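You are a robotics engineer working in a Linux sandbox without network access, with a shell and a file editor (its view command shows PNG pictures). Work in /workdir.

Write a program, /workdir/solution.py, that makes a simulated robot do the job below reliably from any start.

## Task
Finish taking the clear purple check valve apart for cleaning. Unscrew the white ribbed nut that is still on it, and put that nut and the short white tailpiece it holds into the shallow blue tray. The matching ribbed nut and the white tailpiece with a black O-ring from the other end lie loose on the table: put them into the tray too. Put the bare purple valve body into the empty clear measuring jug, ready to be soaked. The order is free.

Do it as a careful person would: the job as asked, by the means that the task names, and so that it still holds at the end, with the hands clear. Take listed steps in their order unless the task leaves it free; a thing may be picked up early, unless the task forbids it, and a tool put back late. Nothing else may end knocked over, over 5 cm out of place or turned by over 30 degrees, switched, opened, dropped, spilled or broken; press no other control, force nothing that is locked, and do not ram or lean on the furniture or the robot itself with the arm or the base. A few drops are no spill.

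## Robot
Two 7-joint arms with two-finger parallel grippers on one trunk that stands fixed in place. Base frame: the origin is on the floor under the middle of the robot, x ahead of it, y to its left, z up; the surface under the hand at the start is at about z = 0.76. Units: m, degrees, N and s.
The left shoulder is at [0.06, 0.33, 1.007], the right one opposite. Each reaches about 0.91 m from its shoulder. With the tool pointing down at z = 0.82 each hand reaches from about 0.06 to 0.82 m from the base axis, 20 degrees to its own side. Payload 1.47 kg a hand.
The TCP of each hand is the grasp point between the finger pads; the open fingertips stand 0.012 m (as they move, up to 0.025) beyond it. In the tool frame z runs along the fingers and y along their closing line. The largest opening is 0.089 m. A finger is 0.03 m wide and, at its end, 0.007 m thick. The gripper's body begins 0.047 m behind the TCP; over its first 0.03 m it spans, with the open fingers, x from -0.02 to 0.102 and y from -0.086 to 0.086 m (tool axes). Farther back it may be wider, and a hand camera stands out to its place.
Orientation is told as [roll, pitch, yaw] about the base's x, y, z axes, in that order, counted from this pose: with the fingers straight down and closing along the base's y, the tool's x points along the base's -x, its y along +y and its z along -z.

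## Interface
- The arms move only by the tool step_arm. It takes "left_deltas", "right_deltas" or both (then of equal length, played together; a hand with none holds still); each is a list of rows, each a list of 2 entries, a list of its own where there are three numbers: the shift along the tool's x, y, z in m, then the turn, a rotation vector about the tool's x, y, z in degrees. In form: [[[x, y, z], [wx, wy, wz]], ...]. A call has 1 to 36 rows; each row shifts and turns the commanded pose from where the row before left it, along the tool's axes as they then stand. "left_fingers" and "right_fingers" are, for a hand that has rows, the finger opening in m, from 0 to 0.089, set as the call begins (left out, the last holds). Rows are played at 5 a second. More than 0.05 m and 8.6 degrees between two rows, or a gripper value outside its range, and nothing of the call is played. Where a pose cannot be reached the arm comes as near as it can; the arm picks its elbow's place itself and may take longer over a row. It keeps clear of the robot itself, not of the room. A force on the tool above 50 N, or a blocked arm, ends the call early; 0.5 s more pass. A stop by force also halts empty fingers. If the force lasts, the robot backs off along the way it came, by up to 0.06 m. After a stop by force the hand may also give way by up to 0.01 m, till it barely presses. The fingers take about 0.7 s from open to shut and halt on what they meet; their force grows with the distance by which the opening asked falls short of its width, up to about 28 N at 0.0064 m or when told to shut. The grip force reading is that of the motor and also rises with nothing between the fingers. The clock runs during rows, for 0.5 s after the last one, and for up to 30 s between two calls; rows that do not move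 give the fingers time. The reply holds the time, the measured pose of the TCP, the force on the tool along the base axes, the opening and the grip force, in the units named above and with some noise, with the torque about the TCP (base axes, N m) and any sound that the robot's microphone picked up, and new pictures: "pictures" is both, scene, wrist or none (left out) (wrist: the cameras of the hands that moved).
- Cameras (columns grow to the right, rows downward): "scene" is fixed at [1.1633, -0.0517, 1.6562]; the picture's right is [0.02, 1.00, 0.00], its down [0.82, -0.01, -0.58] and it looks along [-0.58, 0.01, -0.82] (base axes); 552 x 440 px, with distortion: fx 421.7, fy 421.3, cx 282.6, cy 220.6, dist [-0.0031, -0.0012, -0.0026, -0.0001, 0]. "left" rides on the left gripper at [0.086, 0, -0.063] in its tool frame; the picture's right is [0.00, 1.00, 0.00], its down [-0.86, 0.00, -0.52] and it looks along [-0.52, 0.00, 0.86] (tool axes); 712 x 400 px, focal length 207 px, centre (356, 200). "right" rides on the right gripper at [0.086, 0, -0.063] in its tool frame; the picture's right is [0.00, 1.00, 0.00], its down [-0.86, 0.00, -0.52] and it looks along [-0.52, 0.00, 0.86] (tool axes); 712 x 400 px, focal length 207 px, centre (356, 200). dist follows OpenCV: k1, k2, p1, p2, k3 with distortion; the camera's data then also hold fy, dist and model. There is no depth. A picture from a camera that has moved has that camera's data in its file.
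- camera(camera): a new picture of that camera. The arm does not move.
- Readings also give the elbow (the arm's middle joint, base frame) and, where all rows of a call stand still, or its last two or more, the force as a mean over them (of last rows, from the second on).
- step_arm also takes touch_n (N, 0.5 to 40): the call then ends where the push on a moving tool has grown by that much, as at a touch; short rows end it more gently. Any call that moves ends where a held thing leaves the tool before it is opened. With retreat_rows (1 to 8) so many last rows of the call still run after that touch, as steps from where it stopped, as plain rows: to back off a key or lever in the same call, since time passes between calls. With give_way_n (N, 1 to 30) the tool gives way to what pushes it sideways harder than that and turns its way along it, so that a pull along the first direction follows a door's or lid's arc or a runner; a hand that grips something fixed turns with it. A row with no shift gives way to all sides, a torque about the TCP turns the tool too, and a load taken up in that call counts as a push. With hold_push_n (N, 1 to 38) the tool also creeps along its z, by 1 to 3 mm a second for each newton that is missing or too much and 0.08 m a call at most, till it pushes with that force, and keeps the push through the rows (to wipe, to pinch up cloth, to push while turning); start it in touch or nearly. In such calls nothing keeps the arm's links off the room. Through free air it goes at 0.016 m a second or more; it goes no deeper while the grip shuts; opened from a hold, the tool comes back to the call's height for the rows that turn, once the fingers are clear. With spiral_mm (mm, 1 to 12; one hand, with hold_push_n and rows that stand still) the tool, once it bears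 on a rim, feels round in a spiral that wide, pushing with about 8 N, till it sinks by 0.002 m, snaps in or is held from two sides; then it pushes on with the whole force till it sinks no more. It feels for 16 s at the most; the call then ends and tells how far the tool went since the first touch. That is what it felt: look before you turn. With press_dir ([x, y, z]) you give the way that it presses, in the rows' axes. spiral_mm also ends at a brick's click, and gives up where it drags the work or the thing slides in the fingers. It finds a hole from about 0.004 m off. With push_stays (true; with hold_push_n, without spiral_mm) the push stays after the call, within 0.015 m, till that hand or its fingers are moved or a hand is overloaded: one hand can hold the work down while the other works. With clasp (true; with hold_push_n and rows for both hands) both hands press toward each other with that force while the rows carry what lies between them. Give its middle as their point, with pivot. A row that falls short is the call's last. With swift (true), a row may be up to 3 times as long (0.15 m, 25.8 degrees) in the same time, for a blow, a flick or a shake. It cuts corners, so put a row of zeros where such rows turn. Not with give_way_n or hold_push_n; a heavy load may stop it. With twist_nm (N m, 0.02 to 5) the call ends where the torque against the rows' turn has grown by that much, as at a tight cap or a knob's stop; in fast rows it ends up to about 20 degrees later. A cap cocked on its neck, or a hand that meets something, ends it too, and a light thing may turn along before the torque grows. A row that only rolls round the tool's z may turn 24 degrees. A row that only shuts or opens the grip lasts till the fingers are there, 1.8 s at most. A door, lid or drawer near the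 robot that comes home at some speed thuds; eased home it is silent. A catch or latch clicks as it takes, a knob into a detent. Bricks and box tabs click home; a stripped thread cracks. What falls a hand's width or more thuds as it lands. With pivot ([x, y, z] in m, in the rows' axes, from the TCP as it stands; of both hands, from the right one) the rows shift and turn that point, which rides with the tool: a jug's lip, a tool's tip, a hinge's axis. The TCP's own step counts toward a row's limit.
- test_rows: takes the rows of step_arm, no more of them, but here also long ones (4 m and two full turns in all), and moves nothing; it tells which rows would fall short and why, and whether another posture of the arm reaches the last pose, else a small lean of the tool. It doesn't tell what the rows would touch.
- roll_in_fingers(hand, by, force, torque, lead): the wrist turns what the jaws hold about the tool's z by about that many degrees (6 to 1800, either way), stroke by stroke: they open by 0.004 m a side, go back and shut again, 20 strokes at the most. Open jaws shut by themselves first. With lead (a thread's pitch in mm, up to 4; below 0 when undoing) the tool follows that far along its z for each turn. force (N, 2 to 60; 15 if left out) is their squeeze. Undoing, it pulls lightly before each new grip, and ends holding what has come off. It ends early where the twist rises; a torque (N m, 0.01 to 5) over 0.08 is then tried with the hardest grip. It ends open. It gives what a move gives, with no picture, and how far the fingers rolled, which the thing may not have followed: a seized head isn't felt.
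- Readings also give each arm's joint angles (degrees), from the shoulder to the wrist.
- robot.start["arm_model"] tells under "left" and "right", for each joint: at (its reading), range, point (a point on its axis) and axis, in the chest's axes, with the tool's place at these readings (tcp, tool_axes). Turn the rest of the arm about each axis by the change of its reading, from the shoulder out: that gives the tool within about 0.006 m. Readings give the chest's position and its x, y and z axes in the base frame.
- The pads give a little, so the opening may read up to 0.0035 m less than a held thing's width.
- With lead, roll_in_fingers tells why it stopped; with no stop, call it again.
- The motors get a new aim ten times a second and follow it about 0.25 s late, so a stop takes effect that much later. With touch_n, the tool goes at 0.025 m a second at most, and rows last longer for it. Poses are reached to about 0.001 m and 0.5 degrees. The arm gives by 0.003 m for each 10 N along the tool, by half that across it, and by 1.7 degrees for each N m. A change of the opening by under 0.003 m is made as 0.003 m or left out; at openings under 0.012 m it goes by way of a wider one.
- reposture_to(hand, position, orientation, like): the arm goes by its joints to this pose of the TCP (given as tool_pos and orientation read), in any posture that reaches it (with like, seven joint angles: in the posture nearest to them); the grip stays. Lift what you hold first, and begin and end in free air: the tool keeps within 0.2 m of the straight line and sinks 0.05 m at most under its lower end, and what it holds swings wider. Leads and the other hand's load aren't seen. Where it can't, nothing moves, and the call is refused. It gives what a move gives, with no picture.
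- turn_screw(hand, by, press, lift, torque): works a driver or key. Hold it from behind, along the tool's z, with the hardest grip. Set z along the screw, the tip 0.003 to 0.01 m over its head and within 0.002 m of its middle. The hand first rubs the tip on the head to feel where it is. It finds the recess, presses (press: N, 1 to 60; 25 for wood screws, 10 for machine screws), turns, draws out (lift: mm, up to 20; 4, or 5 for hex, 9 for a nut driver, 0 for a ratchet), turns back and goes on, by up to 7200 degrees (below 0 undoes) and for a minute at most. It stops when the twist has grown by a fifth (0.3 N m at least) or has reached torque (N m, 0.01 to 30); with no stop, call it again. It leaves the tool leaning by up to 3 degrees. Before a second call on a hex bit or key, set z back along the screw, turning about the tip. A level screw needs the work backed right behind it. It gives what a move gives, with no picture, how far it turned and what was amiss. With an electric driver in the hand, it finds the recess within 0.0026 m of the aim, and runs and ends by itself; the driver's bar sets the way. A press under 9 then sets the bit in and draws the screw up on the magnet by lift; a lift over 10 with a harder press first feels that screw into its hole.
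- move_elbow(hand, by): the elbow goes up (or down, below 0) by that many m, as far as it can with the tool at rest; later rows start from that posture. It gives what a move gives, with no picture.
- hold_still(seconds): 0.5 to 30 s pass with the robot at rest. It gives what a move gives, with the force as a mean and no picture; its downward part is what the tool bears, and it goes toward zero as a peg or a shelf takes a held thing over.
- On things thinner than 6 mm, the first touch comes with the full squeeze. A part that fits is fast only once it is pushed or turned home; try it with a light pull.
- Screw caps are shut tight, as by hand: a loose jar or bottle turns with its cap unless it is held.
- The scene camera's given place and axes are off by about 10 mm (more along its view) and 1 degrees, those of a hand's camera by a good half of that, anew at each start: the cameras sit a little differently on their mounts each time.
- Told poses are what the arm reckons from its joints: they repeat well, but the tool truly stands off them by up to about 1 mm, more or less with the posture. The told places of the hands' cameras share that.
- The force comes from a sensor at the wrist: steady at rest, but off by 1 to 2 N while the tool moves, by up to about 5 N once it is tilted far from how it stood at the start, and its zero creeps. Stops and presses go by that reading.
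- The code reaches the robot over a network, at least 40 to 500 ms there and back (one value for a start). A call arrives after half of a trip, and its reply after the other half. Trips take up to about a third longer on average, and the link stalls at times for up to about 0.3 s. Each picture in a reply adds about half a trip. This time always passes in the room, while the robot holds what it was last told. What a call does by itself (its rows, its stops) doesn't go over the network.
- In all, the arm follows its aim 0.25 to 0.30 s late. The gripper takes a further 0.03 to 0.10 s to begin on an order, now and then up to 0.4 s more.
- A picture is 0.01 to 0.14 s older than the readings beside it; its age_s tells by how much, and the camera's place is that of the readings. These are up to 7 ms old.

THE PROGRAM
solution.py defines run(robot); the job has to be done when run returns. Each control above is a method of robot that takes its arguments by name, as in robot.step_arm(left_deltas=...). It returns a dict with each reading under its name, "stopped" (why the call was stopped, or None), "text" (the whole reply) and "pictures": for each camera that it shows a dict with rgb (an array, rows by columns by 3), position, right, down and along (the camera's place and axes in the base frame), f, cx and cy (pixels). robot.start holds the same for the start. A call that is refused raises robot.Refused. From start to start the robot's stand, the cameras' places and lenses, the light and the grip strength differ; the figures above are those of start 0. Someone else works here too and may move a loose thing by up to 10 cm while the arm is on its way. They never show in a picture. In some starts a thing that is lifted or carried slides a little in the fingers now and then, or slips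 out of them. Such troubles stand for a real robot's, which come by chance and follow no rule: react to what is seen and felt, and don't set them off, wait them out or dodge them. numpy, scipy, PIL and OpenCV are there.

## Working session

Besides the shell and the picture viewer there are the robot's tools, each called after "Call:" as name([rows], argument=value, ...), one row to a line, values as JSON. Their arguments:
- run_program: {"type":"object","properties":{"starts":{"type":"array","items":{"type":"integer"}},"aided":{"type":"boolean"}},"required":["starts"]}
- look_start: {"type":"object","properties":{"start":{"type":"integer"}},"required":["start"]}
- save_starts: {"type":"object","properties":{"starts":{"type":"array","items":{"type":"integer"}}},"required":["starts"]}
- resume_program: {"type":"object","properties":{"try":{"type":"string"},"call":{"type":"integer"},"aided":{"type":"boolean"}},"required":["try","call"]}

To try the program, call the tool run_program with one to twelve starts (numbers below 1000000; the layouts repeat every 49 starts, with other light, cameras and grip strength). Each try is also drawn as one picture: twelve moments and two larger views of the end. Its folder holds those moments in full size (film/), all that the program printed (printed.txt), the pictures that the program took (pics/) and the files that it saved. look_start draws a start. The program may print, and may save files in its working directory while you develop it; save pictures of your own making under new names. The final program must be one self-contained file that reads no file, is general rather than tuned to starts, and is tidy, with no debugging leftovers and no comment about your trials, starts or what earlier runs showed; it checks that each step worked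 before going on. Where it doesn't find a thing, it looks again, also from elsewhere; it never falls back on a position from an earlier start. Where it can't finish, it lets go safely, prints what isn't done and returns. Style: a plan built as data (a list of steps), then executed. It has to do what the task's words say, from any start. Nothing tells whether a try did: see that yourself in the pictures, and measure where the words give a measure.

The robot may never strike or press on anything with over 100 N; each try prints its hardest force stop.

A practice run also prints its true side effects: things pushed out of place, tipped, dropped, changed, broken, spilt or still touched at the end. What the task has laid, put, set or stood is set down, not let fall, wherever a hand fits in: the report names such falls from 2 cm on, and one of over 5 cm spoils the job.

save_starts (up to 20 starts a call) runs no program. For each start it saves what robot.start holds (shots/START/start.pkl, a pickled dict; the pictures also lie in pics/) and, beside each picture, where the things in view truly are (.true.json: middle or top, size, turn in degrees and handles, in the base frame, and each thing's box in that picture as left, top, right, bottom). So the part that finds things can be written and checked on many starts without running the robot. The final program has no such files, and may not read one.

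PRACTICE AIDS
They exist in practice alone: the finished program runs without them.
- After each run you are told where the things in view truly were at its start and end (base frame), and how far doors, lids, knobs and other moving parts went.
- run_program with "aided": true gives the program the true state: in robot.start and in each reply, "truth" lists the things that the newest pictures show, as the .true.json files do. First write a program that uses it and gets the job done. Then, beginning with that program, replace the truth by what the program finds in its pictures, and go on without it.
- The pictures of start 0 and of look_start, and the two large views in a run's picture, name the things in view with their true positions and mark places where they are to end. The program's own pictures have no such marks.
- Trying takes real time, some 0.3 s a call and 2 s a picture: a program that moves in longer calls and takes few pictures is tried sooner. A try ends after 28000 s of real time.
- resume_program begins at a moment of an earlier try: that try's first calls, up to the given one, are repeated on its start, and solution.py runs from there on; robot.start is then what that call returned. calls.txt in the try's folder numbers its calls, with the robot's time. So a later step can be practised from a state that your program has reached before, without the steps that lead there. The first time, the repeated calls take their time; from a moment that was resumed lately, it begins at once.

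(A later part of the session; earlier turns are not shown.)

View /workdir/pics/a.png

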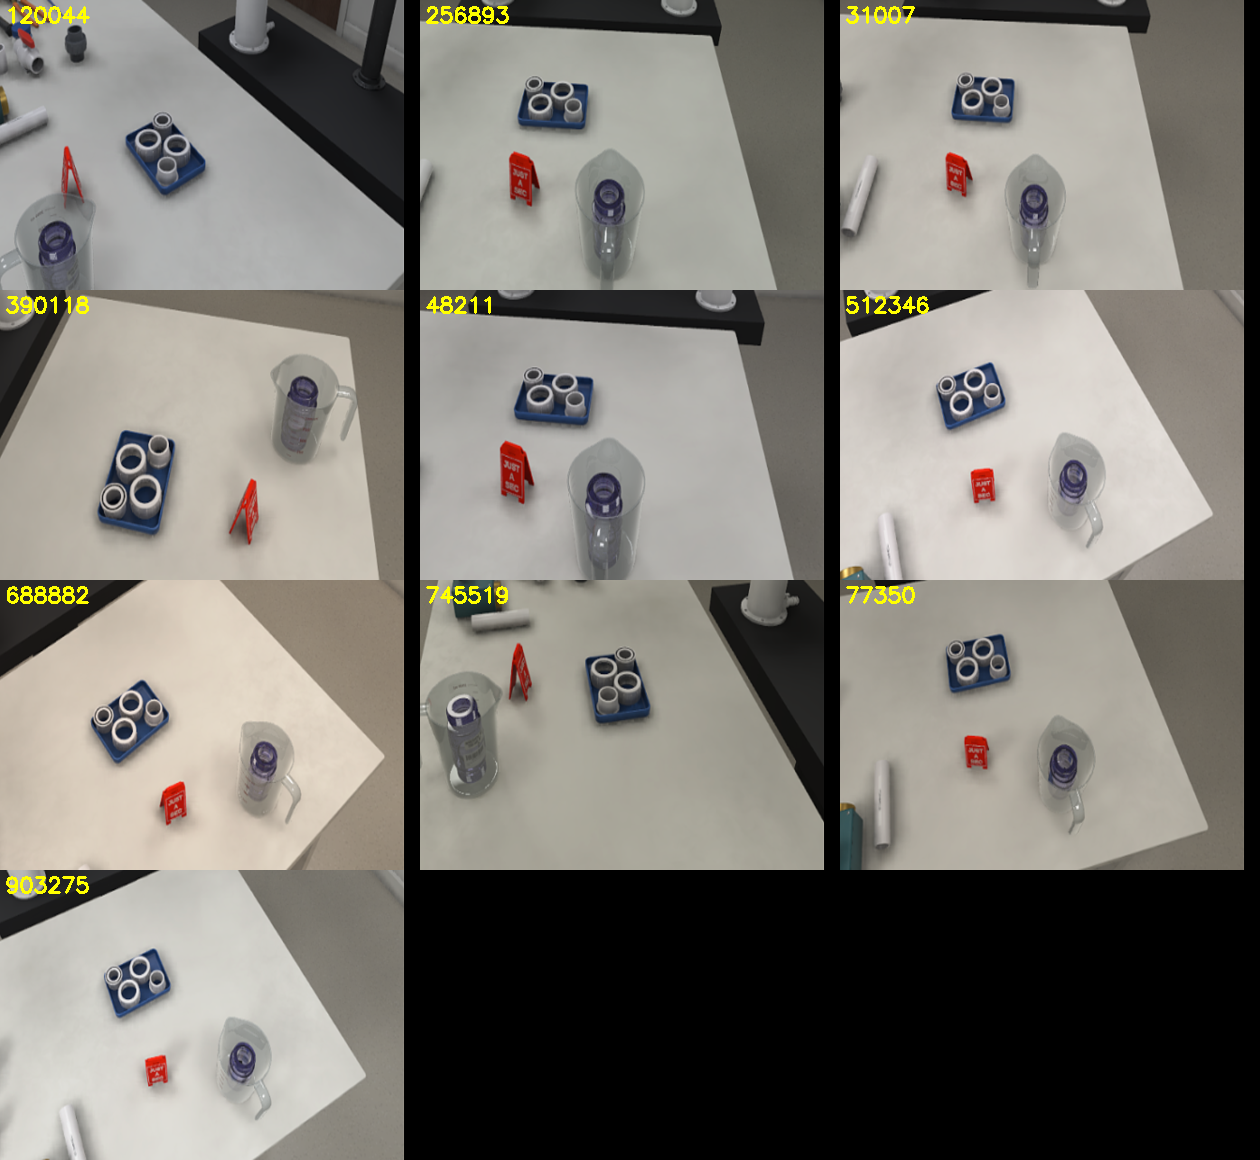

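```bash
cd /workdir && cat dev/montage.py; d=$(ls -d */*048*745519* */048*/*745519* 2>/dev/null | head -3); echo "$d"; for x in $d; do ls $x $x/film; tail -8 $x/printed.txt; done
```

```text
import sys,glob,cv2,numpy as np
tiles=[]
for d in sorted(glob.glob(f'/workdir/runs/{sys.argv[1]}_start*')):
    im=cv2.imread(sorted(glob.glob(d+'/film/*.png'))[-1]); h,w=im.shape[:2]
    t=cv2.resize(im[int(h*.38):int(h*.98),int(w*.22):int(w*.92)],(420,290),interpolation=cv2.INTER_CUBIC)
    cv2.putText(t,d.split('start')[-1],(5,22),0,0.7,(0,255,255),2); tiles.append(t)
while len(tiles)%3: tiles.append(tiles[0]*0)
cv2.imwrite('/workdir/pics/a.png',np.vstack([np.hstack(tiles[i:i+3]) for i in range(0,len(tiles),3)]))
runs/048_start745519
runs/048_start745519:
calls.txt
film
film.png
pics
printed.txt
solution.py

runs/048_start745519/film:
00_0s.png
01_18s.png
02_39s.png
03_63s.png
04_82s.png
05_102s.png
06_124s.png
07_149s.png
08_176s.png
09_222s.png
10_265s.png
11_299s.png
Done.
```

```bash
cd /workdir && python3 -c "
import cv2,numpy as np
im=cv2.imread('runs/048_start745519/film/11_299s.png');h,w=im.shape[:2]
c=im[int(h*.40):int(h*.88),int(w*.15):int(w*.68)]
cv2.imwrite('pics/zoom_745519.png',cv2.resize(c,None,fx=4,fy=4,interpolation=cv2.INTER_CUBIC))"
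```

```text
(no output)
```

View /workdir/pics/zoom_745519.png

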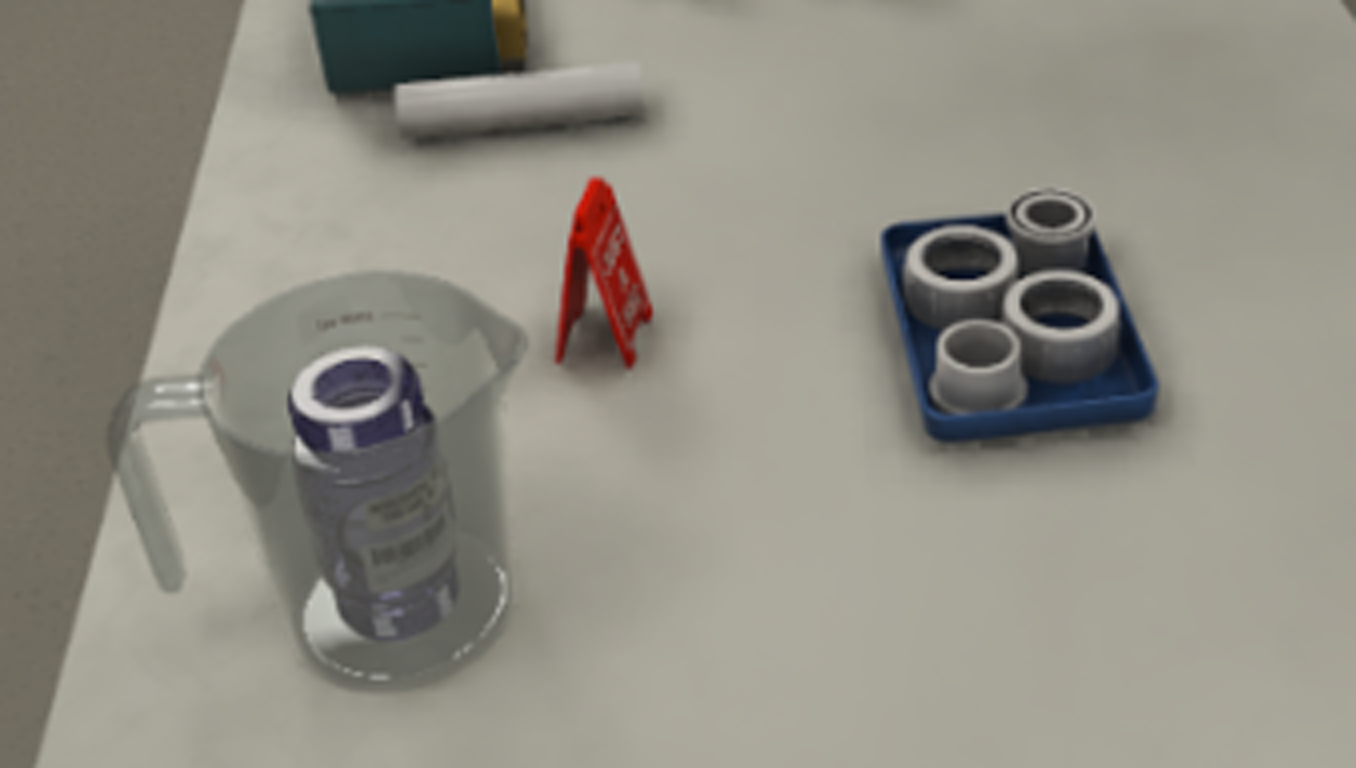

